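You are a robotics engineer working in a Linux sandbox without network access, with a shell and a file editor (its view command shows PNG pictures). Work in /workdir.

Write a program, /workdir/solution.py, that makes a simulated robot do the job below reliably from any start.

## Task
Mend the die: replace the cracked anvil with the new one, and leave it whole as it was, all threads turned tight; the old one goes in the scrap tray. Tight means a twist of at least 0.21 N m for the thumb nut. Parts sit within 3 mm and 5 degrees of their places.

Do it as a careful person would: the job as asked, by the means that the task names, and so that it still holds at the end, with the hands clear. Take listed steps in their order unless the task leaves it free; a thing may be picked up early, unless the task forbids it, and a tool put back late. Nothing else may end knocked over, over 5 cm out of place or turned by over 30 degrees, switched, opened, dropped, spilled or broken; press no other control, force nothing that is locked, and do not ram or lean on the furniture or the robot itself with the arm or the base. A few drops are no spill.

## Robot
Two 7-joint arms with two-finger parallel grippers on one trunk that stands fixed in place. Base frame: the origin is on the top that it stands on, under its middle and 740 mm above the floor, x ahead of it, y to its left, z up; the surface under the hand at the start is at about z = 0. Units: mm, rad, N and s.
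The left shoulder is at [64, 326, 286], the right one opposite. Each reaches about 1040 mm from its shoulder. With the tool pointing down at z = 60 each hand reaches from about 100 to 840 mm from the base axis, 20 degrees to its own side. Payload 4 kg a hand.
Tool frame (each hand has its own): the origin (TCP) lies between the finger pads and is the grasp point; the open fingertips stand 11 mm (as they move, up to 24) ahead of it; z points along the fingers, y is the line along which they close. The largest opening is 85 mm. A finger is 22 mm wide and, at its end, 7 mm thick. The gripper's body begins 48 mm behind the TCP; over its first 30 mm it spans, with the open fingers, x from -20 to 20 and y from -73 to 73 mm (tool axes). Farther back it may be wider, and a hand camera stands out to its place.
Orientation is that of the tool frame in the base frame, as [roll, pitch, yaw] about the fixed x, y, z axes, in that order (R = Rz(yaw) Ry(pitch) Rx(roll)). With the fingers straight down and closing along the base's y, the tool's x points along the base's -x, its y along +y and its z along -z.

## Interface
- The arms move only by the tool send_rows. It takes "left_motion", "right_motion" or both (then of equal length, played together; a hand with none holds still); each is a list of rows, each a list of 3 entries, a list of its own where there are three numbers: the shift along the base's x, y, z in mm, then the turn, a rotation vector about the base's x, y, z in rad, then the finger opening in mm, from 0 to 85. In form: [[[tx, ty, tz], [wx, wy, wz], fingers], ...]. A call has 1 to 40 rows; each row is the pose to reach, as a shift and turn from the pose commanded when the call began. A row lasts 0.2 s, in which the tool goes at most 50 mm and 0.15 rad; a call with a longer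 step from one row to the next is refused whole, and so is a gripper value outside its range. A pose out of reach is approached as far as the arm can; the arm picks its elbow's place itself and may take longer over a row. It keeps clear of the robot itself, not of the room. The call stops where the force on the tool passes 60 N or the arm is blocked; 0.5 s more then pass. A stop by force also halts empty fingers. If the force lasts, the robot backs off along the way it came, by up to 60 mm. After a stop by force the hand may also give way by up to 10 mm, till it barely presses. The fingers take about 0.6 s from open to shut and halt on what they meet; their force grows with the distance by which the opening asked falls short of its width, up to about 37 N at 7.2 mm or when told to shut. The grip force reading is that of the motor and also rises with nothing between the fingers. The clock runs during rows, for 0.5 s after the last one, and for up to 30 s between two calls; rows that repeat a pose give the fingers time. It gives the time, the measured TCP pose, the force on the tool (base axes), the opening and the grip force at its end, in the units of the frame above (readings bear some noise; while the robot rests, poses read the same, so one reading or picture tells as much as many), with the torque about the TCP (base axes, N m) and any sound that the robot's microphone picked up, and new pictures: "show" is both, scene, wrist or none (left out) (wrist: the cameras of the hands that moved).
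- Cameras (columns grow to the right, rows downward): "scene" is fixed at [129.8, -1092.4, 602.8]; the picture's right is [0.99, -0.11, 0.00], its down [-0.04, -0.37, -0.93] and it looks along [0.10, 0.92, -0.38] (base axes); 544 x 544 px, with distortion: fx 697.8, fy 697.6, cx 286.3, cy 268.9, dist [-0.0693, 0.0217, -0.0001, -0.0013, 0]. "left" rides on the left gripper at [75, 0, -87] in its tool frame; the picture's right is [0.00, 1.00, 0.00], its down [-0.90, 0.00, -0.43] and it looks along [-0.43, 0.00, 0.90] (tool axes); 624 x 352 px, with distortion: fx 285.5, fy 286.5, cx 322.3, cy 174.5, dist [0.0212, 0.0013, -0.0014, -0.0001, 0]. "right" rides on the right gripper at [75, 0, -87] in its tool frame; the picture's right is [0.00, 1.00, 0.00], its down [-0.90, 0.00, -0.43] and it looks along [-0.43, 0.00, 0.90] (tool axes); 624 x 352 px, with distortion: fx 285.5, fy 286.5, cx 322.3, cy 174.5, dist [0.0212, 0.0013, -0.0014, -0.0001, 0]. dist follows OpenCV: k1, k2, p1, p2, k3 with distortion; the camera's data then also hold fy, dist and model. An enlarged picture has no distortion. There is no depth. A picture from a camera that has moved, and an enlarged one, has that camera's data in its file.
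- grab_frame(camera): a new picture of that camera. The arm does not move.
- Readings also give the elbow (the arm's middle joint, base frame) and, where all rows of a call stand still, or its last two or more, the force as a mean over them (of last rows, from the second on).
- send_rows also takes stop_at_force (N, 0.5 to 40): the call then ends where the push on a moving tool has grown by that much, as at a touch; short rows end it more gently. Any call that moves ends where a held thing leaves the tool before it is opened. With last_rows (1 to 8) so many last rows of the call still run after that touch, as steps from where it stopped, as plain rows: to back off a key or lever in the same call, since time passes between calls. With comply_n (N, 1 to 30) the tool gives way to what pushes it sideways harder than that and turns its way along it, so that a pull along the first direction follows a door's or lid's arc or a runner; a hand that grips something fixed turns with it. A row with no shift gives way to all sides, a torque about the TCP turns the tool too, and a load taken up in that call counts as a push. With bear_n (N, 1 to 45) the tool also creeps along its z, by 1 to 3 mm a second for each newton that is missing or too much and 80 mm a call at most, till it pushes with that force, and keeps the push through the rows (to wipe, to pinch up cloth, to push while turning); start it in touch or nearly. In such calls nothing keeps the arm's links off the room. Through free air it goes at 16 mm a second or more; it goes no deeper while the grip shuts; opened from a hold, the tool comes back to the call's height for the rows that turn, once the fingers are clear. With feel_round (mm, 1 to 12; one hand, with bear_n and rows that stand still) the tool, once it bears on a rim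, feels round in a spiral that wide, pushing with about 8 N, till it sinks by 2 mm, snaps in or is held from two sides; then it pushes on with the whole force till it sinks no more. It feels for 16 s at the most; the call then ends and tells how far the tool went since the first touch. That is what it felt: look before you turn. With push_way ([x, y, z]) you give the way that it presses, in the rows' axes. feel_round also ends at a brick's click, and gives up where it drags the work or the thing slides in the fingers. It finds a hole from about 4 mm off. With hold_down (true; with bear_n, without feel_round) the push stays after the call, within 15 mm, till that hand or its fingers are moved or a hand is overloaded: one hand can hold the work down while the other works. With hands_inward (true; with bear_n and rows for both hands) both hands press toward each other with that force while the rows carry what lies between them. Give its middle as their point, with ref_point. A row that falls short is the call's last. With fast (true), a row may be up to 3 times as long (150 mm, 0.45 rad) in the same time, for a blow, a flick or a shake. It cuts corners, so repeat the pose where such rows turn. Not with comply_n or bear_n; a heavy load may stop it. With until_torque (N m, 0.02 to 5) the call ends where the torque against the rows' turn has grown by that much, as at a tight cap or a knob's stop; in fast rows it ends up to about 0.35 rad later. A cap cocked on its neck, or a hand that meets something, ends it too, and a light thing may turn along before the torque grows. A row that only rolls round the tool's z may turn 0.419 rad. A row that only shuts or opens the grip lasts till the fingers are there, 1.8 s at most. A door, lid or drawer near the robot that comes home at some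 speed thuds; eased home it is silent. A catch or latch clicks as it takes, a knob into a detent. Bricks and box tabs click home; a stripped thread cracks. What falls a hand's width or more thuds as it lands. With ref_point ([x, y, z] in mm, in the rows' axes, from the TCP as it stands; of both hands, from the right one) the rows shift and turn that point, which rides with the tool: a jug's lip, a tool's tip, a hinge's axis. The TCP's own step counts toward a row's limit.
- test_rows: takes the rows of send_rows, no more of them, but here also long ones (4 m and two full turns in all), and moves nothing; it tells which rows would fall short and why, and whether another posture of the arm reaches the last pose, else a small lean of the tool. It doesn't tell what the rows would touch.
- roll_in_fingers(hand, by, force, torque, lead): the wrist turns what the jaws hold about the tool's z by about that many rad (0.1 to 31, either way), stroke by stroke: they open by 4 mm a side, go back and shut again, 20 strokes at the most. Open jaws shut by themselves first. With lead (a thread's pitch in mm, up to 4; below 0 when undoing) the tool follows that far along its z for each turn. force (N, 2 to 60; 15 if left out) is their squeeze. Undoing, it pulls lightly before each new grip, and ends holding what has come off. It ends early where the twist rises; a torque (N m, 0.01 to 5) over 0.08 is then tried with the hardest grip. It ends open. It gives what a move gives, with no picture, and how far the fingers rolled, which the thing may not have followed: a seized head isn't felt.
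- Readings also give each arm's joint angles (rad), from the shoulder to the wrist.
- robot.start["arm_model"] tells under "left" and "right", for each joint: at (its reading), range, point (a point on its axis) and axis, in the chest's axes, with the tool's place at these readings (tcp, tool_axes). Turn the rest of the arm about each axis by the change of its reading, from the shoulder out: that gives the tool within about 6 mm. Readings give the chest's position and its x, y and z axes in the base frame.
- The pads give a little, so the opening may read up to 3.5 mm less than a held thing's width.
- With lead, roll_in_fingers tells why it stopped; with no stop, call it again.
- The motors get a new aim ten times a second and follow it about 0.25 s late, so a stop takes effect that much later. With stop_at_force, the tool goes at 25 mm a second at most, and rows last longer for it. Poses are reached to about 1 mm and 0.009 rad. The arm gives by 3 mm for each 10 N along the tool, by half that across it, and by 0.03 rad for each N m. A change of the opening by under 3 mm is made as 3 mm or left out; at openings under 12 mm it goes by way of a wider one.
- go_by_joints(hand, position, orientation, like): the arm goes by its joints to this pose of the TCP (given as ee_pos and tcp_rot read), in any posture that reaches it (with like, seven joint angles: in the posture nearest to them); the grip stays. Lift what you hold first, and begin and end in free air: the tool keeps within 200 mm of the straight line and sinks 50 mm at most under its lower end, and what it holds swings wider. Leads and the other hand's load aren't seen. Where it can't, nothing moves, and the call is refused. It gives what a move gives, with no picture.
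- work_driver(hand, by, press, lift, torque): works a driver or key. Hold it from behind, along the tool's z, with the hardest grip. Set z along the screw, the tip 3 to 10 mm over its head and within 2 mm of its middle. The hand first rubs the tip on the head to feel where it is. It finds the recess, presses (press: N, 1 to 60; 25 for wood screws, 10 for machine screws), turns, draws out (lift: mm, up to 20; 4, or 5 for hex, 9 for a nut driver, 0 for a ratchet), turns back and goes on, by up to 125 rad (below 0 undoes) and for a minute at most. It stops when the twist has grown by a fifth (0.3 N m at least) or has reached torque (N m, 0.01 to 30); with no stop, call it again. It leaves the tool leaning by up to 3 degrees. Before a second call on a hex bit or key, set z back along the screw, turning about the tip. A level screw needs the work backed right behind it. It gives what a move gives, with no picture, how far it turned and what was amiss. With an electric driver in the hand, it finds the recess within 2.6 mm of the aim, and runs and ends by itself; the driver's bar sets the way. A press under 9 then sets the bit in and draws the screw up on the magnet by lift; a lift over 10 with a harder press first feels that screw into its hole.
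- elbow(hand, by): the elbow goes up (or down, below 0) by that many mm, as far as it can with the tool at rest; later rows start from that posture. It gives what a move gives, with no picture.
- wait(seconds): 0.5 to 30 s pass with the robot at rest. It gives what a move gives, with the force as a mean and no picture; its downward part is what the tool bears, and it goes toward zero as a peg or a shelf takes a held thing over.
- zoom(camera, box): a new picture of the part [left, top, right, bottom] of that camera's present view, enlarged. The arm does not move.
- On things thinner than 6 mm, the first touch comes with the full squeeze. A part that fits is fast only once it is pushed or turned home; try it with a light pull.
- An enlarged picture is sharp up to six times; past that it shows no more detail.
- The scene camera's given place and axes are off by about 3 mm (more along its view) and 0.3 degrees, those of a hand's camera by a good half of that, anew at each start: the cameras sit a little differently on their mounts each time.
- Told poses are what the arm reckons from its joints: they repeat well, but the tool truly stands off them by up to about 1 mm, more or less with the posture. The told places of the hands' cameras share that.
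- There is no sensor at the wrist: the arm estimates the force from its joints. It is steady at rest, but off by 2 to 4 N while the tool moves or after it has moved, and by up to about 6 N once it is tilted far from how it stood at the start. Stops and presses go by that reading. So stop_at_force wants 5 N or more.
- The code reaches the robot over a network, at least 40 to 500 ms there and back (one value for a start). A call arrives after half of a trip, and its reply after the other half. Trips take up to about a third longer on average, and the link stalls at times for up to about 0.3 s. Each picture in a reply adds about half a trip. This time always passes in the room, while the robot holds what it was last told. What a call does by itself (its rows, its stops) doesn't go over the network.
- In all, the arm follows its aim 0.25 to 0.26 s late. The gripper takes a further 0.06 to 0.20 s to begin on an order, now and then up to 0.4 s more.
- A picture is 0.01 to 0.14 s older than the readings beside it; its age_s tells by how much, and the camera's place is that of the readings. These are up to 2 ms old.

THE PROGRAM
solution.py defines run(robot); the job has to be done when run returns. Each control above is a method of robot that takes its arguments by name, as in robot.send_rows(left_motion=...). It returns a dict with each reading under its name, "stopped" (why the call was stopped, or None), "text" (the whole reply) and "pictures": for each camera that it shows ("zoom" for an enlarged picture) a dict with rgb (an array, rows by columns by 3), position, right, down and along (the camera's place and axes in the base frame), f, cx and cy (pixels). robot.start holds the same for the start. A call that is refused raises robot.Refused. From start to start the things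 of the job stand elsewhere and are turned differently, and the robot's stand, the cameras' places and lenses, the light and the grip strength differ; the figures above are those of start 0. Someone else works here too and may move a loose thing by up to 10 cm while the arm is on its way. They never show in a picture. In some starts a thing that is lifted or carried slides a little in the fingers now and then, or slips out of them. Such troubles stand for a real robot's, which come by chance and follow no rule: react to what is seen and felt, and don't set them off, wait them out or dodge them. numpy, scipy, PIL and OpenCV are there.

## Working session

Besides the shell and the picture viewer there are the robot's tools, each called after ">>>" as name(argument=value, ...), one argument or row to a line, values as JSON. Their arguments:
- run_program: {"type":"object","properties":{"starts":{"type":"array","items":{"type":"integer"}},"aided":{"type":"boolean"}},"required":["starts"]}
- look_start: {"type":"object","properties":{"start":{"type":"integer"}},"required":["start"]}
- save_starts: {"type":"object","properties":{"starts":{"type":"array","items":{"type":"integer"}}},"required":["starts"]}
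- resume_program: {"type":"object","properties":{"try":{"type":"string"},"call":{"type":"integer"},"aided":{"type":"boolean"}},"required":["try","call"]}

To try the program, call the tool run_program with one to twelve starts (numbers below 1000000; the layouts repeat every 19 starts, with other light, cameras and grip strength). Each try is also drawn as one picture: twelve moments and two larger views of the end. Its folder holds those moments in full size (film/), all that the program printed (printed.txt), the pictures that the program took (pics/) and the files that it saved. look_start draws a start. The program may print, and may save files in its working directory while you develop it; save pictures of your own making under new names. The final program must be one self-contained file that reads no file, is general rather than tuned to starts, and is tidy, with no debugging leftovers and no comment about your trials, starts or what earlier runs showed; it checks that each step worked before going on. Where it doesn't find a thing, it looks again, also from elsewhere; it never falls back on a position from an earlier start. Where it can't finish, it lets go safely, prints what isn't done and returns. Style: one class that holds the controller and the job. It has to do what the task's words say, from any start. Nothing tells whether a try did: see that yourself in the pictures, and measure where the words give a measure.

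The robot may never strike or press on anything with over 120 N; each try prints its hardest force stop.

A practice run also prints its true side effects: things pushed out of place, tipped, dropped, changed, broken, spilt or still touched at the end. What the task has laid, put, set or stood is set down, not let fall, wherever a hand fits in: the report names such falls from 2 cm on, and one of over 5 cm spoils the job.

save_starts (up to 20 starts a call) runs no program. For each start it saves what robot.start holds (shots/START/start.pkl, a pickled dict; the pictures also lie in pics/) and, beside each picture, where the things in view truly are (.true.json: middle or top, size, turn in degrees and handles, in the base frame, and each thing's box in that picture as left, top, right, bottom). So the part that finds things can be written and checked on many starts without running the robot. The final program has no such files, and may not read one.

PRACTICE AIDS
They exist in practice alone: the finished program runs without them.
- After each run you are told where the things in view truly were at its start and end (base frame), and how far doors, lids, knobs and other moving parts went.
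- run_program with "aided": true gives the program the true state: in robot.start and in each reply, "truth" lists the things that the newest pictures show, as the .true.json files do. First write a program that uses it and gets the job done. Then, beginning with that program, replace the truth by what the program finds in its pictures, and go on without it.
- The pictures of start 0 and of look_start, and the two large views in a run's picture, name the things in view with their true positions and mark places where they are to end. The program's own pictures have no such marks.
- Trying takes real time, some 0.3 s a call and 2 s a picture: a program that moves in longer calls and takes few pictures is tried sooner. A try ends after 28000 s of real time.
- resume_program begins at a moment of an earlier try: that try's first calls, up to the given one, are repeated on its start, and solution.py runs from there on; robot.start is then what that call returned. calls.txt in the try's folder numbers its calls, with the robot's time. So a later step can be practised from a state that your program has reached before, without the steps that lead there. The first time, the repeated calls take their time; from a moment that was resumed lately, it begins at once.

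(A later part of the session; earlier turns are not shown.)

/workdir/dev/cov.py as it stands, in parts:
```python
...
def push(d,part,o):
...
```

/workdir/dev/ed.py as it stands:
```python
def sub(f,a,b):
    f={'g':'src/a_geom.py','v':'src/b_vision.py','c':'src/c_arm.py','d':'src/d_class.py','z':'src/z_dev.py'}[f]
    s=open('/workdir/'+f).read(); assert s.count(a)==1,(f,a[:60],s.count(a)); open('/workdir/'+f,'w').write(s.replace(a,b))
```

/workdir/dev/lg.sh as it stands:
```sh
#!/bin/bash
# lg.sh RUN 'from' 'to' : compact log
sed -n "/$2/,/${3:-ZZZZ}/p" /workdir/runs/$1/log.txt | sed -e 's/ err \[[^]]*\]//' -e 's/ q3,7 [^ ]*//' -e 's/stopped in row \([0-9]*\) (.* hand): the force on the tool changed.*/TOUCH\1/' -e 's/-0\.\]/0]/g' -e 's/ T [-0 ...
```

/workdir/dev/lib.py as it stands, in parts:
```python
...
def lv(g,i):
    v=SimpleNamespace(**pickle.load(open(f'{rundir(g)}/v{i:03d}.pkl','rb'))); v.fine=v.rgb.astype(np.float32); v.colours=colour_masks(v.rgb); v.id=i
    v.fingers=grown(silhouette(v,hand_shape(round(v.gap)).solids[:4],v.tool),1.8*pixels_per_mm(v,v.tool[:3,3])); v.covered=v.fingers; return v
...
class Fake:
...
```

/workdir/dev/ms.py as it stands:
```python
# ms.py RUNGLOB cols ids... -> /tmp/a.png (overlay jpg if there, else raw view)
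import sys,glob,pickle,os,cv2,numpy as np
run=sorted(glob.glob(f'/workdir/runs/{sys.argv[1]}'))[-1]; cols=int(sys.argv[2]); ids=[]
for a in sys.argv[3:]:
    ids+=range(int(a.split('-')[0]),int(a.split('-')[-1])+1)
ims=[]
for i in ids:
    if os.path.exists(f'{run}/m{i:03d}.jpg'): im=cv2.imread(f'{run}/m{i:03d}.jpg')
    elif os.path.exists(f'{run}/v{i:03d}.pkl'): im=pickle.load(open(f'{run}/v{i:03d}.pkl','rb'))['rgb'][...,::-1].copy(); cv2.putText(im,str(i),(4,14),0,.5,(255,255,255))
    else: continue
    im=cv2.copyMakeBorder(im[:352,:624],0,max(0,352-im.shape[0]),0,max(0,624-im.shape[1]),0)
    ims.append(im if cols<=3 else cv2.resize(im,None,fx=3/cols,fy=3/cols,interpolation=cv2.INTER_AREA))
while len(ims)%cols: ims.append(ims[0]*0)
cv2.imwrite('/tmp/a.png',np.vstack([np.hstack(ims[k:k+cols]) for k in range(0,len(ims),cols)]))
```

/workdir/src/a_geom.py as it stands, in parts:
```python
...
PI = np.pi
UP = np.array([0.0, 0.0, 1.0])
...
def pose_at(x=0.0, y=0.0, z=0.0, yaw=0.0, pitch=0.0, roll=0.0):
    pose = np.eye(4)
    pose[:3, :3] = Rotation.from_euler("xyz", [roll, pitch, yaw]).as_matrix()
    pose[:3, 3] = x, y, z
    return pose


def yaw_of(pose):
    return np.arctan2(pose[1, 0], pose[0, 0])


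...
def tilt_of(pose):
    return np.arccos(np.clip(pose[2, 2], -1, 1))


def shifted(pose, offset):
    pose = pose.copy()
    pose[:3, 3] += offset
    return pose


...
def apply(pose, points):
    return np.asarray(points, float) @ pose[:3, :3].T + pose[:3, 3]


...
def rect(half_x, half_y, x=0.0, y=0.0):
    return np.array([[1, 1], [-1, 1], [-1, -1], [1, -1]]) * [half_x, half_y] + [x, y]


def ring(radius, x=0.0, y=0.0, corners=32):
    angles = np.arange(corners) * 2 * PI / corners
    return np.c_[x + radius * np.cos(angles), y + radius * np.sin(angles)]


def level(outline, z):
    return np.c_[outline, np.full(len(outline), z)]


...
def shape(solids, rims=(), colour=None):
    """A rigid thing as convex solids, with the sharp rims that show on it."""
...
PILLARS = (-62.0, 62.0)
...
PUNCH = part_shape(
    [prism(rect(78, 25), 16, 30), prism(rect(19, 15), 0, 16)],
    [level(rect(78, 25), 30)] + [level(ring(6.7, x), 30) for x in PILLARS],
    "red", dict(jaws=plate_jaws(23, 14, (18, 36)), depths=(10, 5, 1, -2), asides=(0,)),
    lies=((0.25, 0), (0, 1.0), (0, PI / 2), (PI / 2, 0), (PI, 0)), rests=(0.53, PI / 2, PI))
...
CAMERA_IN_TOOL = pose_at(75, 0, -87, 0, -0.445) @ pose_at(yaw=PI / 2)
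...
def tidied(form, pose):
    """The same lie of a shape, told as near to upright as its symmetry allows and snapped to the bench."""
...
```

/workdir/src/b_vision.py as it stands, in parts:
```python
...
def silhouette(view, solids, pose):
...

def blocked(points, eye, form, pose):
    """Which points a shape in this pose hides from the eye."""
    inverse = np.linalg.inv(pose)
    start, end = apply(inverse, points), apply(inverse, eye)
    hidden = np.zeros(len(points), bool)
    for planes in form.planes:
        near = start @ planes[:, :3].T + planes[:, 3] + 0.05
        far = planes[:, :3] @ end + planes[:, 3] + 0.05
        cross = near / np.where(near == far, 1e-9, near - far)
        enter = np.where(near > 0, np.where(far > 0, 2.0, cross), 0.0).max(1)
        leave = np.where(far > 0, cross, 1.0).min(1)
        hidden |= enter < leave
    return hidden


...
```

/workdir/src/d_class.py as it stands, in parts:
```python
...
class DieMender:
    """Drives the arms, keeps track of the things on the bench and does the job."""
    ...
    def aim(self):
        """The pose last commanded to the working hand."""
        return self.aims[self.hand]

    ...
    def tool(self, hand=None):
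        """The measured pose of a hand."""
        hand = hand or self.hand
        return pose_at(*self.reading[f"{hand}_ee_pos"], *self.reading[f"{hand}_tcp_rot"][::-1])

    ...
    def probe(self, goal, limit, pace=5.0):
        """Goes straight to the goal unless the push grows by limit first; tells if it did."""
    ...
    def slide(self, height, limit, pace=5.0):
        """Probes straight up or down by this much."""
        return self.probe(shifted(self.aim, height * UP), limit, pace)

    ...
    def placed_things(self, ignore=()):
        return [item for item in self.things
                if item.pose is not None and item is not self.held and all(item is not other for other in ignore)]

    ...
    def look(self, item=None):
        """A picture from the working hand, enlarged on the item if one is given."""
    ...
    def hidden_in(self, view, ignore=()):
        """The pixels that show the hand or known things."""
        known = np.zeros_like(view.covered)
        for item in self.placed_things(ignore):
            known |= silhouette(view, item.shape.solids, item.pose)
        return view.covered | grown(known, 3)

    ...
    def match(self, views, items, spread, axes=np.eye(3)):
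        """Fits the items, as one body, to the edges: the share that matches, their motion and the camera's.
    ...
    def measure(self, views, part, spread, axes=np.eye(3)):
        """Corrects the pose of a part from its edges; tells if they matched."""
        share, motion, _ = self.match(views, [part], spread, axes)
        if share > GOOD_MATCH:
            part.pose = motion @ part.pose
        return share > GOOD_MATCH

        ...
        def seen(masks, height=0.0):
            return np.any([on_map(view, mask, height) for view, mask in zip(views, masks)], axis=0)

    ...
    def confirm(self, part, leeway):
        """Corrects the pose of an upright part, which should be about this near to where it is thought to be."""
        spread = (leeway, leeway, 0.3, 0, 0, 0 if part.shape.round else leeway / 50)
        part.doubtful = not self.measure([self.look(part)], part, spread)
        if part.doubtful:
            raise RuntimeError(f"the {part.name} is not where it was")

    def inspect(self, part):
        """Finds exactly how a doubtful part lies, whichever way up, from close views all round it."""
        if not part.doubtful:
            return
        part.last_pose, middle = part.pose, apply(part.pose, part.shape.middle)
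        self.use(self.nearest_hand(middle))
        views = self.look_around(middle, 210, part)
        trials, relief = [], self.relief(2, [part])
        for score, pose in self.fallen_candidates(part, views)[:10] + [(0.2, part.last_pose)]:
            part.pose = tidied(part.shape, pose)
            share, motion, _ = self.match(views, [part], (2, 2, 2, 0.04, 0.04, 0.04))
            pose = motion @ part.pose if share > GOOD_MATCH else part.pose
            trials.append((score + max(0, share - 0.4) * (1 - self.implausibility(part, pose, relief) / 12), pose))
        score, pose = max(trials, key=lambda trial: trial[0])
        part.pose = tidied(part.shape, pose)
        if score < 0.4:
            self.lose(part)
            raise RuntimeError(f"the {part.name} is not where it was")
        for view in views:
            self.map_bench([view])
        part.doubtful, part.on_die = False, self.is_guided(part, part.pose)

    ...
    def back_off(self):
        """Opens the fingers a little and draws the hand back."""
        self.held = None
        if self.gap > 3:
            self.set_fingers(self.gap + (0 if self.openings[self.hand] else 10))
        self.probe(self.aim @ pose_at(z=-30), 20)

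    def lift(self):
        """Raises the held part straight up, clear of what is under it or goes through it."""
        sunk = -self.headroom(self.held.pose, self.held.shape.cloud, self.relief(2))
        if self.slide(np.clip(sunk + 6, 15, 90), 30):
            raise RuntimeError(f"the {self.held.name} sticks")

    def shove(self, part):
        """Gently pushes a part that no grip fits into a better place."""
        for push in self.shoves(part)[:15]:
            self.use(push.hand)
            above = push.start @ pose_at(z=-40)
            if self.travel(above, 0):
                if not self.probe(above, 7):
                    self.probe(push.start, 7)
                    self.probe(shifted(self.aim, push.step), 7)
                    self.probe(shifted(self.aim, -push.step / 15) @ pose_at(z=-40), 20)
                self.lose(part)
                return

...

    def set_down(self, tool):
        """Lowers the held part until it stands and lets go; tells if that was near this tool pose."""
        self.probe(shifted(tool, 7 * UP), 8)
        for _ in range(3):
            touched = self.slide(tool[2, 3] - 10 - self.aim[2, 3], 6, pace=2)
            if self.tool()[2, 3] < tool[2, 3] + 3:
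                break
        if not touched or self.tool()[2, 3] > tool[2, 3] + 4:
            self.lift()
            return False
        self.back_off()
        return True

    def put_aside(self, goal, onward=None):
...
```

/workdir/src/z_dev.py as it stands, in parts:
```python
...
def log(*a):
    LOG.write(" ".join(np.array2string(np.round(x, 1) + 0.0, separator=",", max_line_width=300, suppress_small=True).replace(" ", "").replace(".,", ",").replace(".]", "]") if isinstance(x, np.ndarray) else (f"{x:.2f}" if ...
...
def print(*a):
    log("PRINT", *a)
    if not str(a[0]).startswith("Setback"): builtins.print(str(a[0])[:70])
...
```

View /tmp/b.png

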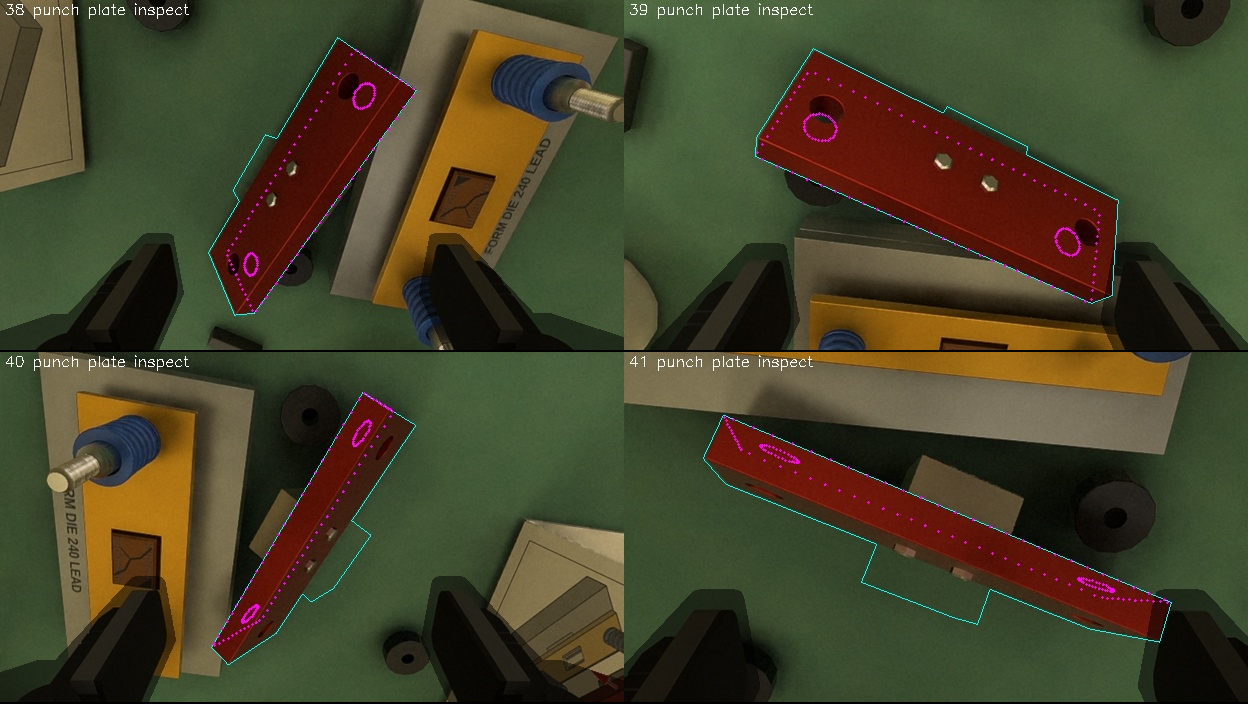

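View /tmp/a.png

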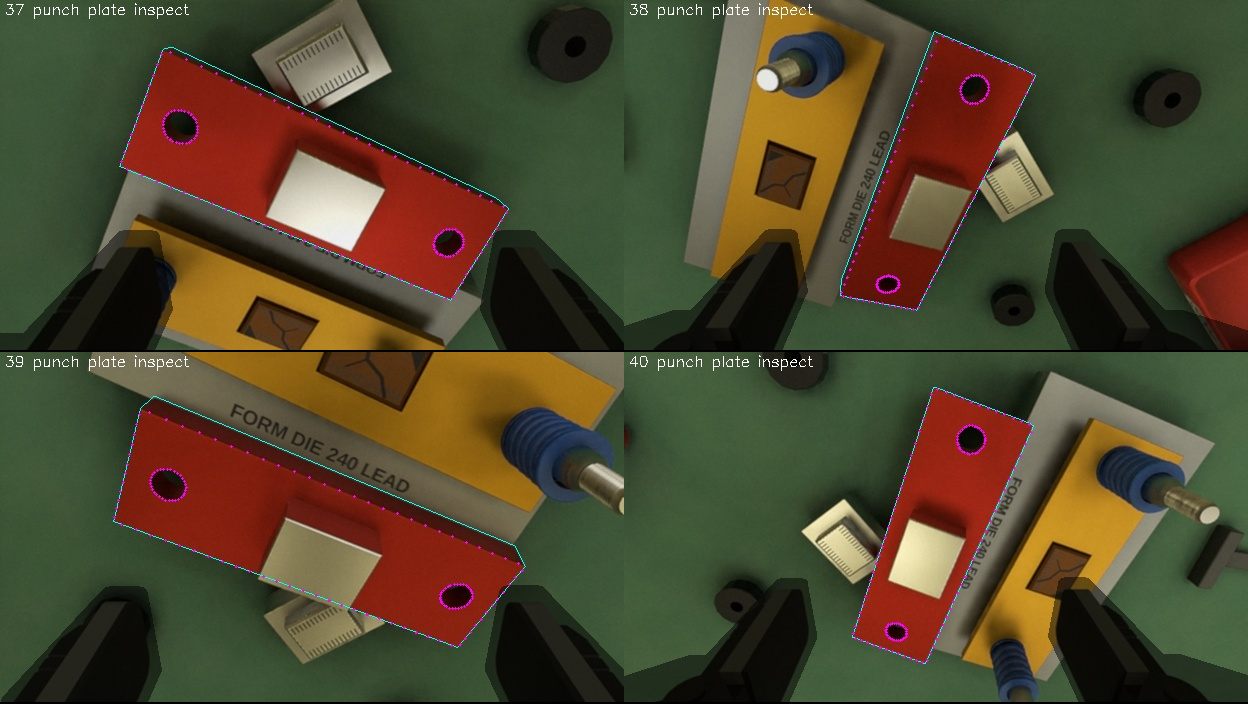

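```bash
cd /workdir && grep -n -E "^(INSP|SHOVE|PRINT|CHAOS|STEP|GRASP)" runs/024_start47/log.txt | sed -n '/STEP 4 /,/STEP 5 /p' | cut -c1-170; echo; W=200 dev/lg.sh 024_start47 'STEP 16' 'STEP 17' | grep -v '^#' | head -40
```

```text
127:STEP 4 take_off punch plate # 144 t373
128:GRASP punch plate 16 right 0.15 50  lean 0 swing 0 0s
131:GRASP punch plate 8 right 0.09 50  lean 0 swing 0 0s
136:CHAOS drop punch plate [311.5,91.2,105.8,-68.8,0.1]
138:PRINT Setback: the punch plate slipped out of the fingers.
152:INSP punch plate [232,76.2,15.1,-67.4,179.9] true[231,77,15,-67,180]  1.00/180 0.24/0 0.21/0 0.37/14 0.33/14 0.27/57 0.18/57 0.10/90 0.16/90 0.22/90 1.00/180
153:GRASP punch plate 0 0s
154:GRASP punch plate 0 0s
155:SHOVE punch plate 218 right -41.52 [276.1,-12.6,30.2] [-49.6,49.4,0] 0
161:PRINT Setback: no hand could get at the punch plate.
175:INSP punch plate [230.4,79.3,15.1,-67.7,179.9] true[231,77,15,-67,180]  1.00/180 0.32/0 0.21/0 0.35/14 0.32/14 0.25/57 0.24/57 0.17/57 0.11/90 0.15/90 1.00/180
176:GRASP punch plate 0 0s
177:GRASP punch plate 0 0s
178:SHOVE punch plate 222 right -49.52 [269.3,95.1,48.6] [-37,-15.2,0] 0
184:PRINT Setback: no hand could get at the punch plate.
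198:INSP punch plate [220,75.7,15,-68,180] true[231,77,15,-67,180]  1.00/180 0.27/0 0.24/0 0.32/14 0.32/14 0.17/57 0.23/57 0.16/90 0.15/90 0.20/90 1.00/180
199:GRASP punch plate 0 0s
200:GRASP punch plate 0 0s
201:SHOVE punch plate 378 right -47.77 [255.7,-12.3,29.9] [-15,37.1,0] 0
207:PRINT Setback: no hand could get at the punch plate.
221:INSP punch plate [224.6,65.1,15,-68.1,180] true[231,77,15,-67,180]  1.00/180 0.23/0 0.27/0 0.35/14 0.34/14 0.16/57 0.18/57 0.11/90 0.15/90 0.12/90 1.00/180
222:GRASP punch plate 0 0s
223:GRASP punch plate 0 0s
224:SHOVE punch plate 403 right -44.37 [189.2,153.2,25.2] [14.9,-37.1,0] 0
230:PRINT Setback: no hand could get at the punch plate.
244:INSP punch plate [223.6,67.3,15,-68.2,180] true[223,68,15,-68,180]  1.00/180 0.37/0 0.49/0 0.32/14 0.32/14 0.32/57 0.37/57 0.15/90 0.15/90 0.22/90 1.00/180
245:GRASP punch plate 0 0s
246:GRASP punch plate 0 0s
247:SHOVE punch plate 485 right -45.43 [259,-20.9,29.9] [-14.8,37.1,0] 0
253:PRINT Setback: no hand could get at the punch plate.
267:INSP punch plate [221.4,71.4,15,-68.6,180] true[220,72,15,-68,180]  1.00/180 0.32/0 0.32/0 0.31/14 0.32/14 0.24/57 0.23/57 0.09/90 0.15/90 0.15/90 1.00/180
268:GRASP punch plate 0 0s
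269:GRASP punch plate 0 0s
270:SHOVE punch plate 491 right -46.11 [263.7,-18.3,29.7] [-48.5,50.4,0] 0
276:PRINT Setback: no hand could get at the punch plate.
290:INSP punch plate [220.1,74.9,15.1,-68.8,180] true[220,72,15,-68,180]  1.00/180 0.60/0 0.40/0 0.31/14 0.29/14 0.24/57 0.30/57 0.14/90 0.15/90 0.20/90 1.00/180
291:GRASP punch plate 0 0s
292:GRASP punch plate 0 0s
293:SHOVE punch plate 467 right -46.03 [185.9,163.5,25.2] [14.5,-37.3,0] 0
299:PRINT Setback: no hand could get at the punch plate.
313:INSP punch plate [218.5,78.5,15.1,-69.1,180] true[218,79,15,-69,180]  1.00/180 0.58/0 0.61/0 0.32/14 0.33/14 0.29/57 0.31/57 0.19/90 0.09/90 0.15/90 1.00/180
314:GRASP punch plate 0 0s
315:GRASP punch plate 0 0s
316:SHOVE punch plate 412 right -46.07 [221.4,177.1,25.2] [-1.1,-40,0] 0
322:PRINT Setback: no hand could get at the punch plate.
336:INSP punch plate [217.8,69.2,15,-68,180] true[218,79,15,-69,180]  1.00/180 0.24/0 0.19/0 0.33/14 0.33/14 0.19/57 0.16/57 0.12/90 0.13/90 0.23/90 1.00/180
337:GRASP punch plate 237 right 15.43 50  lean 40 swing 140 0s
338:GRASP punch plate 177 right 15.43 50  lean 40 swing 140 0s
354:INSP punch plate [153,139.6,78,-169.6,90] true[152,140,78,157,90]  0.97/90
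355:GRASP punch plate 515 right 3.69 50  lean 40 swing 50 0s
356:GRASP punch plate 306 right 3.69 50  lean 40 swing 50 0s
372:STEP 5 take_off spring 2 # 497 t1066

STEP 16 put_on thumb nut 2 # 993 t1963
GRASP thumb nut 2 1040 right 0.16 29.50 direct lean 0 swing 0
MEAS [224] thumb nut 2 0.83 [365.4,-71.7,8.1,-118.6,0] true[366,-71,8,-9,0]
GRASP thumb nut 2 499 right 0.04 29.50 direct lean 0 swing 0
MEAS [225] thumb nut 2 0.81 [365.8,-71.8,8.1,-118.6,0] true[366,-71,8,-9,0]
CHAOS drop thumb nut 2 [366.4,-71.7,23.5,-118.7,0.1]
PRINT Setback: the thumb nut 2 slipped out of the fingers.
CAND [226, 227, 228, 229] thumb nut 2 0.67 [354.3,-6.3,14.3,-155.5,79.6] ['0.67/36', '0.66/144', '0.66/102', '0.66/90'] true[354,-8,8,-9,0]
MEAS [230] die 1.00 [311.9,90.4,50.1,-69.1,0] true[311,91,50,-69,0]
CAND [231, 232, 233, 234] thumb nut 2 0.70 [353.6,-6.2,14.3,152,32] ['0.70/146', '0.70/78', '0.69/102', '0.68/90'] true[354,-8,8,-9,0]
INSP thumb nut 2 [354,-8.8,8,-146.6,0] true[354,-8,8,-9,0]  0.27/32 0.17/146 0.18/78 0.15/102 0.16/90 0.18/90 0.16/97 0.18/90 0.94/0 0.22/90 0.19/80
GRASP thumb nut 2 48 right 8.16 29.50  lean 0 swing 0
MEAS [235] thumb nut 2 0.00 [352.8,-12,8,-146.6,0] true[354,-8,8,-9,0]
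PRINT Setback: the thumb nut 2 is not where it was.
CAND [236, 237, 238, 239] thumb nut 2 0.69 [353.5,-7.7,18.8,-153.4,137.8] ['0.68/33', '0.68/37', '0.68/39', '0.68/145'] true[354,-8,8,-9,0]
MEAS [240] die 0.98 [312,90.8,50,-69.1,0] true[311,91,50,-69,0]
CAND [241, 242, 243, 244] thumb nut 2 0.72 [352.8,-8.4,18.8,176.6,138.4] ['0.72/33', '0.72/148', '0.71/144', '0.70/100'] true[354,-8,8,-9,0]
INSP thumb nut 2 [354.1,-8.7,8,-109.9,0] true[354,-8,8,-9,0]  0.16/138 0.25/33 0.15/148 0.18/144 0.16/100 0.18/80 0.16/90 0.91/0 0.13/90 0.21/90 0.17/138
GRASP thumb nut 2 56 right 8.01 29.50  lean 0 swing 0
MEAS [245] thumb nut 2 0.00 [354.1,-8.9,8,-109.9,0] true[354,-8,8,-9,0]
PRINT Setback: the thumb nut 2 is not where it was.
CAND [246, 247, 248, 249] thumb nut 2 0.68 [352.3,-6.3,13.5,-149.4,31.9] ['0.68/32', '0.68/32', '0.67/142', '0.67/77'] true[354,-8,8,-9,0]
MEAS [250] die 0.96 [311.7,90.7,50,-69.1,0] true[311,91,50,-69,0]
CAND [251, 252, 253, 254] thumb nut 2 0.70 [352,-7.2,17,172.5,147.6] ['0.70/32', '0.69/102', '0.69/80', '0.69/29'] true[354,-8,8,-9,0]
INSP thumb nut 2 [354.1,-8.8,8,-120.8,0] true[354,-8,8,-9,0]  0.17/148 0.24/32 0.16/102 0.18/80 0.16/29 0.18/90 0.18/90 0.16/90 0.83/0 0.82/0 0.13/32
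GRASP thumb nut 2 26 right 8.02 29.50  lean 0 swing 0
MEAS [255] thumb nut 2 0.30 [353.3,-11.7,8,-120.8,0] true[354,-8,8,-9,0]
PRINT Setback: the thumb nut 2 is not where it was.
CAND [256, 257, 258, 259] thumb nut 2 0.68 [352,-6.1,12.8,-143.2,29.1] ['0.67/152', '0.67/27', '0.67/145', '0.67/147'] true[354,-8,8,-9,0]
MEAS [260] die 0.94 [311.8,90.7,50,-69.1,0] true[311,91,50,-69,0]
CAND [261, 262, 263, 264] thumb nut 2 0.70 [352.2,-7.2,17.4,-179,149.6] ['0.70/30', '0.69/101', '0.69/143', '0.69/79'] true[354,-8,8,-9,0]
INSP thumb nut 2 [354.2,-8.7,8,-113.8,0] true[354,-8,8,-9,0]  0.17/150 0.25/30 0.14/101 0.21/143 0.23/79 0.17/27 0.18/90 0.21/90 0.16/90 0.84/0 0.13/29
GRASP thumb nut 2 50 right 8.00 29.50  lean 0 swing 0
MEAS [265] thumb nut 2 0.90 [354.3,-8.8,8,-113.8,0] true[354,-8,8,-9,0]
GRASP thumb nut 2 29 right 7.93 29.50  lean 0 swing 0
MEAS [266] thumb nut 2 0.00 [354.3,-8.8,8,-113.8,0] true[354,-8,8,-9,0]
PRINT Setback: the thumb nut 2 is not where it was.
CAND [267, 268, 269, 270] thumb nut 2 0.68 [354,-5.6,15.4,-159.9,79.8] ['0.68/147', '0.67/90', '0.67/168', '0.67/12'] true[354,-8,8,-9,0]
MEAS [271] die 0.96 [311.8,90.5,50,-69.1,0] true[311,91,50,-69,0]
CAND [272, 273, 274, 275] thumb nut 2 0.71 [353.7,-6.4,13.8,-157.3,32.8] ['0.70/147', '0.70/79', '0.68/101', '0.68/90'] true[354,-8,8,-9,0]
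```

```bash
cd /workdir && grep -n -i -E "60 N|passed|force on the tool passe|blocked" runs/024_start50/log.txt | cut -c1-250 | head; grep -n -i -E "stop" runs/024_start50/calls.txt | head -5; tail -5 runs/024_start50/printed.txt
```

```text
538:# 641 t1030 r  7 7 [416.6,-199.9,90,-130.8,0.6] F [1,-1.3,-3.8] g 50.00 stops so far: 1, the hardest at 60 N stopped in row 7 (right hand): the force on the tool passed its limit at 60 N (the readings are from after the stop); th
539:# 642 t1030 r  1  [416.8,-199.8,90,-130.8,0.5] F [0.1,-2.1,-0.1] g 60.40 stops so far: 1, the hardest at 60 N
540:# 643 t1033 r  7 20 [416.4,-199.8,119.4,-130.8,0.6] F [-1,-0.5,-1.1] g 60.40 stops so far: 1, the hardest at 60 N
541:# 645 t1034 r  4  [415,-203.2,165.8,-130.8,0.1] F [0.1,-2,1.8] g 85.20 stops so far: 1, the hardest at 60 N
546:# 649 t1041 r  24  [552.8,-315.1,95.7,4.1,0.4] F [-0.5,-1.3,1.2] g 85.20 stops so far: 1, the hardest at 60 N
549:# 652 t1044 r  4  [546.8,-315.2,59.8,4,0.4] F [0.2,0.2,0.5] g 39.60 stops so far: 1, the hardest at 60 N
550:# 653 t1044 r  1 10 [547.1,-315.3,56.4,4,0.4] F [0.3,-1.1,-0.6] g 39.60 stops so far: 1, the hardest at 60 N
552:# 655 t1046 r  6 10 [546.7,-315.7,26.2,4,0.3] F [-0.8,-2.8,1.2] g 39.60 stops so far: 1, the hardest at 60 N
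553:# 656 t1047 r  1  [546.8,-315.6,26.5,4,0.3] F [-0.8,-2.8,2] g 29.60 stops so far: 1, the hardest at 60 N
554:# 657 t1048 r  3 30 [546.8,-315.6,41.6,4,0.3] F [-0.3,0.7,-0.8] g 29.60 stops so far: 1, the hardest at 60 N
The die is mended.
```

```bash
cd /workdir && sed -n 515,540p runs/024_start50/log.txt | cut -c1-400; sed -n 145,200p runs/024_start47/log.txt | grep -v -E "^CAND|^MEAS" | cut -c1-160 | sed -n '5,16p;28,40p'; python dev/ms.py 024_start47 2 232 235 245 266
```

```text
# 619 t1002 r  7 7 [458.5,-153,75.7,34.2,0.1] F [0.5,-1.5,1.5] g 21.20 TOUCH
# 620 t1003 r  1  [458.6,-153.2,74.7,34.2,0.1] F [1,-1.1,-0.3] g 31.20
# 621 t1005 r  6 20 [458.1,-153.8,105.2,34.3,0.1] F [0.2,-1.4,-0.5] g 31.20
# 623 t1006 r  3  [462.4,-150.5,151,34.2,0.2] F [-0.4,-1.2,1.2] g 85.20
MEAS [133] die 1.00 [417.9,-200,50.3,49,0] true[418,-200,50,49,0]
MEAS [134] spring 2 0.84 [458.7,-152.7,56.4,49,0] true[459,-153,56,72,0]
STEP 13 put_on punch plate # 625 t1006
GRASP punch plate 339 right 0.56 50 direct lean 0 swing 0 0s
# 627 t1009 r  11  [624.6,-228.9,109.4,50.5,0.3] F [0.7,-0.5,1.2] g 85.20
MEAS [135] punch plate 1.00 [622.3,-232.1,14.8,-129.6,0] true[622,-232,15,-130,0]
GRASP punch plate 339 right 0.54 50 direct lean 0 swing 0 0s
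# 630 t1012 r  4  [622.4,-231.5,63.2,50.5,0.3] F [-1.3,-1.8,1.4] g 60.40
MEAS [136] punch plate 1.00 [622,-232,14.9,-129.6,0] true[622,-232,15,-130,0]
# 632 t1013 r  6 10 [622.2,-231.9,33.3,50.5,0.3] F [1.6,-2.8,0.5] g 60.40
# 633 t1015 r  1  [622.1,-232.4,33.3,50.5,0.4] F [-0.2,-1,0.1] g 50.00
# 634 t1016 r  4 30 [621.8,-231.5,48.3,50.5,0.3] F [0.1,-2.4,-4.1] g 50.00
# 636 t1023 r  31  [417.7,-199.7,130.1,-130.7,0.2] F [0.2,-1,-4.8] g 50.00
MEAS [137] punch plate 0.85 [418,-198.7,111.9,49.3,0.2] true[418,-199,112,49,0]
MEAS [137] punch plate 0.94 [418,-198.7,112.4,49.3,0.2] true[418,-199,112,49,0]
GRIP punch plate True [-1.4,0.4,-0.1] 0.02
# 638 t1025 r  3  [417.5,-200.8,121.6,-131.2,0.2] F [0.4,-0.8,-4.4] g 50.00
# 639 t1026 r  5 6 [417.4,-200.9,112.1,-131.2,0.3] F [-1.3,-2.2,-3.7] g 50.00
# 640 t1028 r  5 12 [418.2,-200.9,97,-131.2,0.2] F [0.9,-2.1,-4.4] g 50.00
# 641 t1030 r  7 7 [416.6,-199.9,90,-130.8,0.6] F [1,-1.3,-3.8] g 50.00 stops so far: 1, the hardest at 60 N stopped in row 7 (right hand): the force on the tool passed its limit at 60 N (the readings are from after the stop); th
# 642 t1030 r  1  [416.8,-199.8,90,-130.8,0.5] F [0.1,-2.1,-0.1] g 60.40 stops so far: 1, the hardest at 60 N
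# 643 t1033 r  7 20 [416.4,-199.8,119.4,-130.8,0.6] F [-1,-0.5,-1.1] g 60.40 stops so far: 1, the hardest at 60 N
# 182 t438 r  16  [218.2,71.4,117.4,-161,0.1] F [0.9,1.2,-0.7] g 85.00
INSP punch plate [232,76.2,15.1,-67.4,179.9] true[231,77,15,-67,180]  1.00/180 0.24/0 0.21/0 0.37/14 0.33/14 0.27/57 0.18/57 0.10/90 0.16/90 0.22/90 1.00/180
GRASP punch plate 0 0s
GRASP punch plate 0 0s
SHOVE punch plate 218 right -41.52 [276.1,-12.6,30.2] [-49.6,49.4,0] 0
# 185 t451 r  27  [275.9,-12.5,70.4,44.9,0.1] F [0.8,-0.2,-0.3] g 0.00
# 186 t452 r  1 7 [275.8,-12.7,70.5,45,0.1] F [0.6,0.1,-1.1] g 0.00
# 187 t455 r  9 7 [275.6,-12.8,29.7,45,0] F [0.6,0.4,0.1] g 0.00
# 188 t457 r  15 7 [267.2,-4.3,30.5,44.7,0.2] F [0.5,1,-0.4] g 0.00 TOUCH
# 189 t459 r  9 20 [270.6,-7,70.3,45.2,0.2] F [0,0.1,-1.2] g 0.00
PRINT Setback: no hand could get at the punch plate.
# 190 t461 r  6 20 [270.8,-6.9,100.3,45.2,0.2] F [-0.2,0.1,-2.1] g 0.00
GRASP punch plate 0 0s
SHOVE punch plate 222 right -49.52 [269.3,95.1,48.6] [-37,-15.2,0] 0
# 219 t521 r  31  [269.2,95.4,88.8,112.4,0.2] F [-1,0.4,-1] g 0.00
# 220 t522 r  1 7 [269.1,95.3,88.9,112.3,0.1] F [-0.9,0.4,-1] g 0.00
# 221 t525 r  9 7 [269.3,94.9,48.1,112.3,0.2] F [0.4,0.7,0.8] g 0.00
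# 222 t528 r  9 7 [242.8,84.5,49.2,112.2,0.2] F [0.2,-0.6,-1.2] g 0.00 TOUCH
# 223 t530 r  9 20 [245.8,85.4,88.6,112.2,0.1] F [1.2,1.3,-2.6] g 0.00
PRINT Setback: no hand could get at the punch plate.
# 224 t532 r  6 20 [245.4,85.3,118.3,112.2,0.1] F [0.9,1.1,-0.9] g 0.00
# 226 t537 r  16  [177.2,63.3,219.5,-162.2,0.2] F [2,1.9,-2] g 85.00
# 229 t542 r  16  [218.8,151.7,219.8,111.6,0.1] F [1.7,1.2,-0.3] g 85.00
# 232 t547 r  17  [312,110.1,219.8,20,0.2] F [-0.6,1.6,0.5] g 85.00
# 235 t552 r  16  [274.6,19.4,219.7,-65.8,0.1] F [0.9,1,-0.5] g 85.00
```

View /tmp/a.png

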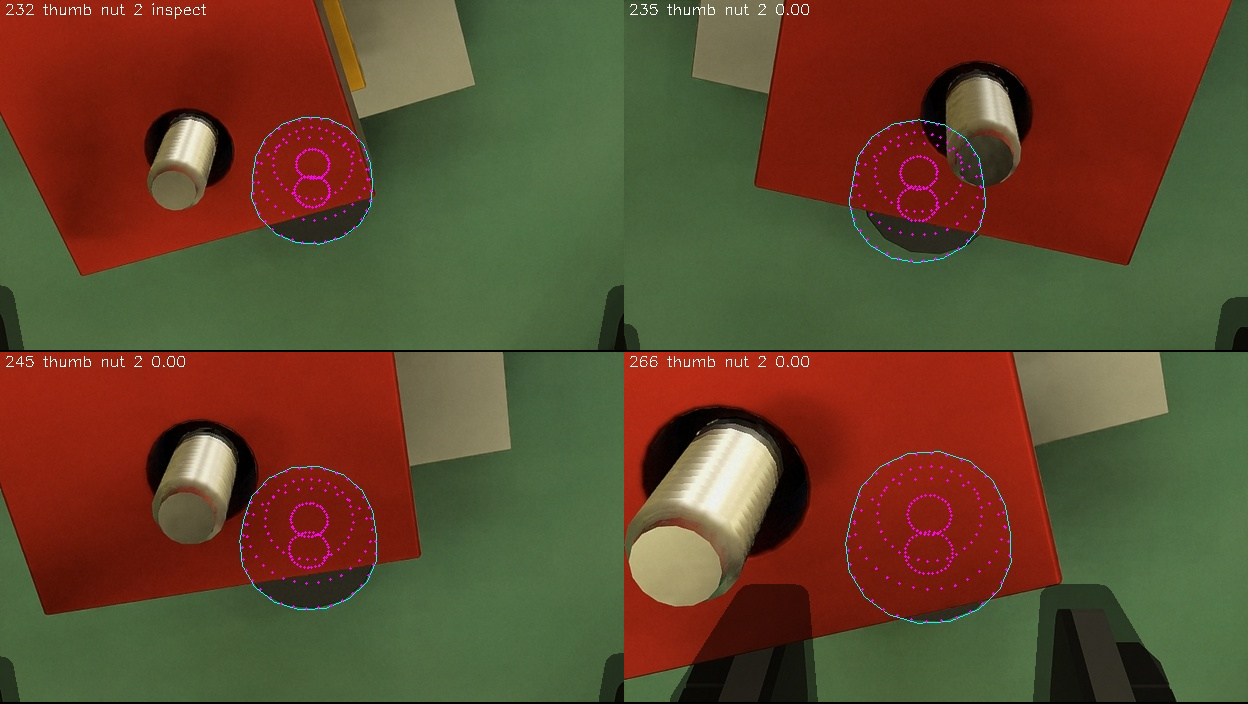

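```bash
cd /workdir && cat > /tmp/e1.py <<'EOF'
exec(open('dev/ed.py').read())
sub('g','''    [level(rect(78, 25), 30)] + [level(ring(6.7, x), 30) for x in PILLARS],
    "red",''','''    [level(outline, z) for outline in (rect(78, 25), *(ring(6.7, x) for x in PILLARS)) for z in (16, 30)],
    "red",''')
sub('v','''def blocked(points, eye, form, pose):''','''def punch_shows(view, pose, hidden):
    """How many more pixels show bare steel than not, where the punch of a plate in this pose would be seen."""
    plate, punch = (silhouette(view, [solid], pose) for solid in PUNCH.solids)
    facing = apply(np.linalg.inv(pose), view.camera[:3, 3])[2] < PUNCH.solids[0][:, 2].min()
    steel = (view.fine[..., 0] < 1.8 * view.fine[..., 1]) & ~view.colours["bench"]
    return np.sum(np.where(steel, 1, -1)[punch & ~view.covered & np.where(plate, facing, ~hidden)])


def blocked(points, eye, form, pose):''')
sub('d','''        score, pose = max(trials, key=lambda trial: trial[0])
        part.pose = tidied(part.shape, pose)
''','''        score, pose = max(trials, key=lambda trial: trial[0])
        if part is self.punch:
            pose = max(pose, pose @ pose_at(z=46, roll=PI), key=lambda lie: sum(
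                punch_shows(view, lie, self.hidden_in(view, [part])) for view in views))
        part.pose = tidied(part.shape, pose)
''')
sub('d','''        spread = (leeway, leeway, 0.3, 0, 0, 0 if part.shape.round else leeway / 50)
        part.doubtful = not self.measure([self.look(part)], part, spread)
        if part.doubtful:
            raise RuntimeError(f"the {part.name} is not where it was")
''','''        points, eye = apply(part.pose, part.shape.rim_points), (self.tool() @ CAMERA_IN_TOOL)[:3, 3]
        hidden = [blocked(points, eye, item.shape, item.pose) for item in self.placed_things([part])]
        if np.any(hidden, axis=0).mean() < 0.4:
            spread = (leeway, leeway, 0.3, 0, 0, 0 if part.shape.round else leeway / 50)
            part.doubtful = not self.measure([self.look(part)], part, spread)
            if part.doubtful:
                raise RuntimeError(f"the {part.name} is not where it was")
''')
sub('d','''        """Corrects the pose of an upright part, which should be about this near to where it is thought to be."""''','''        """Corrects the pose of an upright part by about this much at most, unless something hides it."""''')
sub('d','''                    self.probe(shifted(self.aim, push.step), 7)''','''                    self.probe(shifted(self.aim, push.step), 14)''')
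sub('d','''    def set_down(self, tool):
        """Lowers the held part until it stands and lets go; tells if that was near this tool pose."""
        self.probe(shifted(tool, 7 * UP), 8)
        for _ in range(3):
            touched = self.slide(tool[2, 3] - 10 - self.aim[2, 3], 6, pace=2)
            if self.tool()[2, 3] < tool[2, 3] + 3:
                break
        if not touched or self.tool()[2, 3] > tool[2, 3] + 4:
            self.lift()
            return False
        self.back_off()
        return True
''','''    def set_down(self, tool, leeway):
        """Lowers the held part until it stands; lets go and tells so, unless that is too far over this tool pose."""
        self.probe(shifted(tool, 7 * UP), 8)
        for _ in range(3):
            touched = self.slide(tool[2, 3] - 35 - self.aim[2, 3], 6, pace=2)
            if self.tool()[2, 3] < tool[2, 3] + 3:
                break
        if not touched or self.tool()[2, 3] > tool[2, 3] + leeway:
            self.lift()
            return False
        self.back_off()
        return True
''')
open('src/d_class.py').read()
EOF
python /tmp/e1.py && cat > dev/insp.py <<'EOF'
# insp.py [name-substring] [runglob] : replay all logged inspections offline
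exec(open('/workdir/dev/lib.py').read())
import os,multiprocessing as mp
want=sys.argv[1] if len(sys.argv)>1 else ''
cases=[]
for run in sorted(glob.glob('/workdir/runs/'+(sys.argv[2] if len(sys.argv)>2 else '02[2-9]_*'))):
    if not os.path.exists(run+'/log.txt'): continue
    ids=None
    for l in open(run+'/log.txt'):
        m=re.match(r'CAND \[([\d, ]+)\]',l)
        if m: ids=eval('['+m[1]+']')
        m=re.match(r'INSP ([a-z ]+?(?: \d)?) (\[\S+\]|None) (true\[\S+\])?',l)
        if m and want in m[1] and ids: cases.append((os.path.basename(run),ids,m[1],m[2],m[3])); ids=None
def one(c):
    run,ids,name,old,true=c
    vs=[lv(run,i) for i in ids]; d=DieMender(Fake())
    for v in vs: v.colours['floor'][:]=False
    for t in d.things:
        t.pose=vs[0].poses[t.name]; t.on_die=t.name in getattr(vs[0],'on_die',[]); t.undisturbed=False
    part=next(t for t in d.things if t.name==name); part.doubtful=True
    d.use=lambda h:None; d.look_around=lambda *a:vs; d.map_bench=lambda v:None
    try: d.inspect(part)
    except RuntimeError as e: return f'{run} {ids[0]} {name} LOST old {old} {true}'
    p=part.pose; new=np.r_[apply(p,part.shape.middle),np.degrees([yaw_of(p),tilt_of(p)])].round(0)
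    flag=''
    if true:
        t=eval(true[4:]); tilt=t[4] if not part.shape.reversible else min(t[4],180-t[4])
        if np.linalg.norm(new[:3]-t[:3])>3.5 or abs(new[4]-tilt)>5: flag='BAD'
    extra=''
    if part is d.punch: extra=[int(sum(punch_shows(v,q,d.hidden_in(v,[part])) for v in vs)) for q in (p,p@pose_at(z=46,roll=PI))]
    return f'{run} {ids[0]} {name} {new.astype(int).tolist()} {true} {extra} {flag}'
if __name__=='__main__':
    with mp.Pool(2) as P:
        for r in P.imap(one,cases): print(r,flush=True)
EOF
OMP_NUM_THREADS=1 timeout 560 python dev/insp.py punch
```

```text
022_start2 65 punch plate [327, -125, 17, 103, 7] true[327,-125,17,-77,7] [0, -25121] 
023_start43 27 punch plate [282, -90, 15, -27, 0] true[282,-89,15,-27,0] [0, -22751] 
023_start46 23 punch plate [672, 227, 21, -68, 57] true[672,227,20,112,57] [6279, -21006] 
023_start50 112 punch plate [418, -200, 71, 49, 0] true[418,-200,71,49,0] [0, -29602] 
024_start43 38 punch plate [222, 176, 21, -91, 57] true[222,177,20,-91,57] [5909, -16515] 
024_start46 35 punch plate [602, 116, 71, -79, 0] true[601,117,71,101,0] [0, -29849] 
024_start47 29 punch plate [232, 77, 15, -67, 180] true[231,77,15,-67,180] [21016, 0] 
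024_start47 38 punch plate [230, 80, 15, -68, 180] true[231,77,15,-67,180] [20846, 0] 
024_start47 47 punch plate [220, 75, 15, -68, 180] true[231,77,15,-67,180] [20936, 0] BAD
024_start47 56 punch plate [225, 65, 15, -68, 180] true[231,77,15,-67,180] [20955, 0] BAD
024_start47 65 punch plate [224, 68, 15, -68, 180] true[223,68,15,-68,180] [20641, 0] 
024_start47 74 punch plate [221, 72, 15, -69, 180] true[220,72,15,-68,180] [20946, 0] 
024_start47 83 punch plate [220, 75, 15, -69, 180] true[220,72,15,-68,180] [20861, 0] 
024_start47 92 punch plate [218, 79, 15, -69, 180] true[218,79,15,-69,180] [21004, 0] 
024_start47 101 punch plate [218, 69, 15, -68, 180] true[218,79,15,-69,180] [20736, 0] BAD
024_start47 106 punch plate [168, 133, 78, 135, 90] true[152,140,78,157,90] [-1232, -1289] BAD
024_start49 37 punch plate [437, 95, 36, 81, 172] true[437,95,36,-99,173] [15382, 0] 
024_start50 23 punch plate [529, -238, 15, 52, 180] true[418,-200,106,49,0] [21535, 0] BAD
024_start50 28 punch plate [608, -244, 78, -75, 90] true[608,-245,78,-128,90] [-1873, -11624] 
024_start50 33 punch plate [622, -232, 15, -130, 0] true[622,-232,15,-130,0] [0, -25428] 
024_start51 35 punch plate [537, -123, 15, 83, 180] true[537,-123,15,83,180] [17859, 0] 
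024_start51 40 punch plate [524, -28, 78, 71, 90] true[524,-28,78,-97,90] [-2352, -5930] 
024_start51 45 punch plate [546, -33, 15, -97, 0] true[546,-32,15,-97,0] [0, -26178] 
024_start51 157 punch plate [586, -65, 15, 175, 180] true[587,-65,15,175,180] [21072, 0] 
024_start51 162 punch plate [548, -17, 78, 74, 90] true[548,-16,78,-95,90] [-2513, -6082] 
```

```bash
cd /workdir && python dev/ms.py 024_start47 2 106-109; grep -n -A3 "CAND \[106" runs/024_start47/log.txt | cut -c1-200
```

```text
353:CAND [106, 107, 108, 109] punch plate [] true[152,140,78,157,90] 0s
354-INSP punch plate [153,139.6,78,-169.6,90] true[152,140,78,157,90]  0.97/90
355-GRASP punch plate 515 right 3.69 50  lean 40 swing 50 0s
356-GRASP punch plate 306 right 3.69 50  lean 40 swing 50 0s
```

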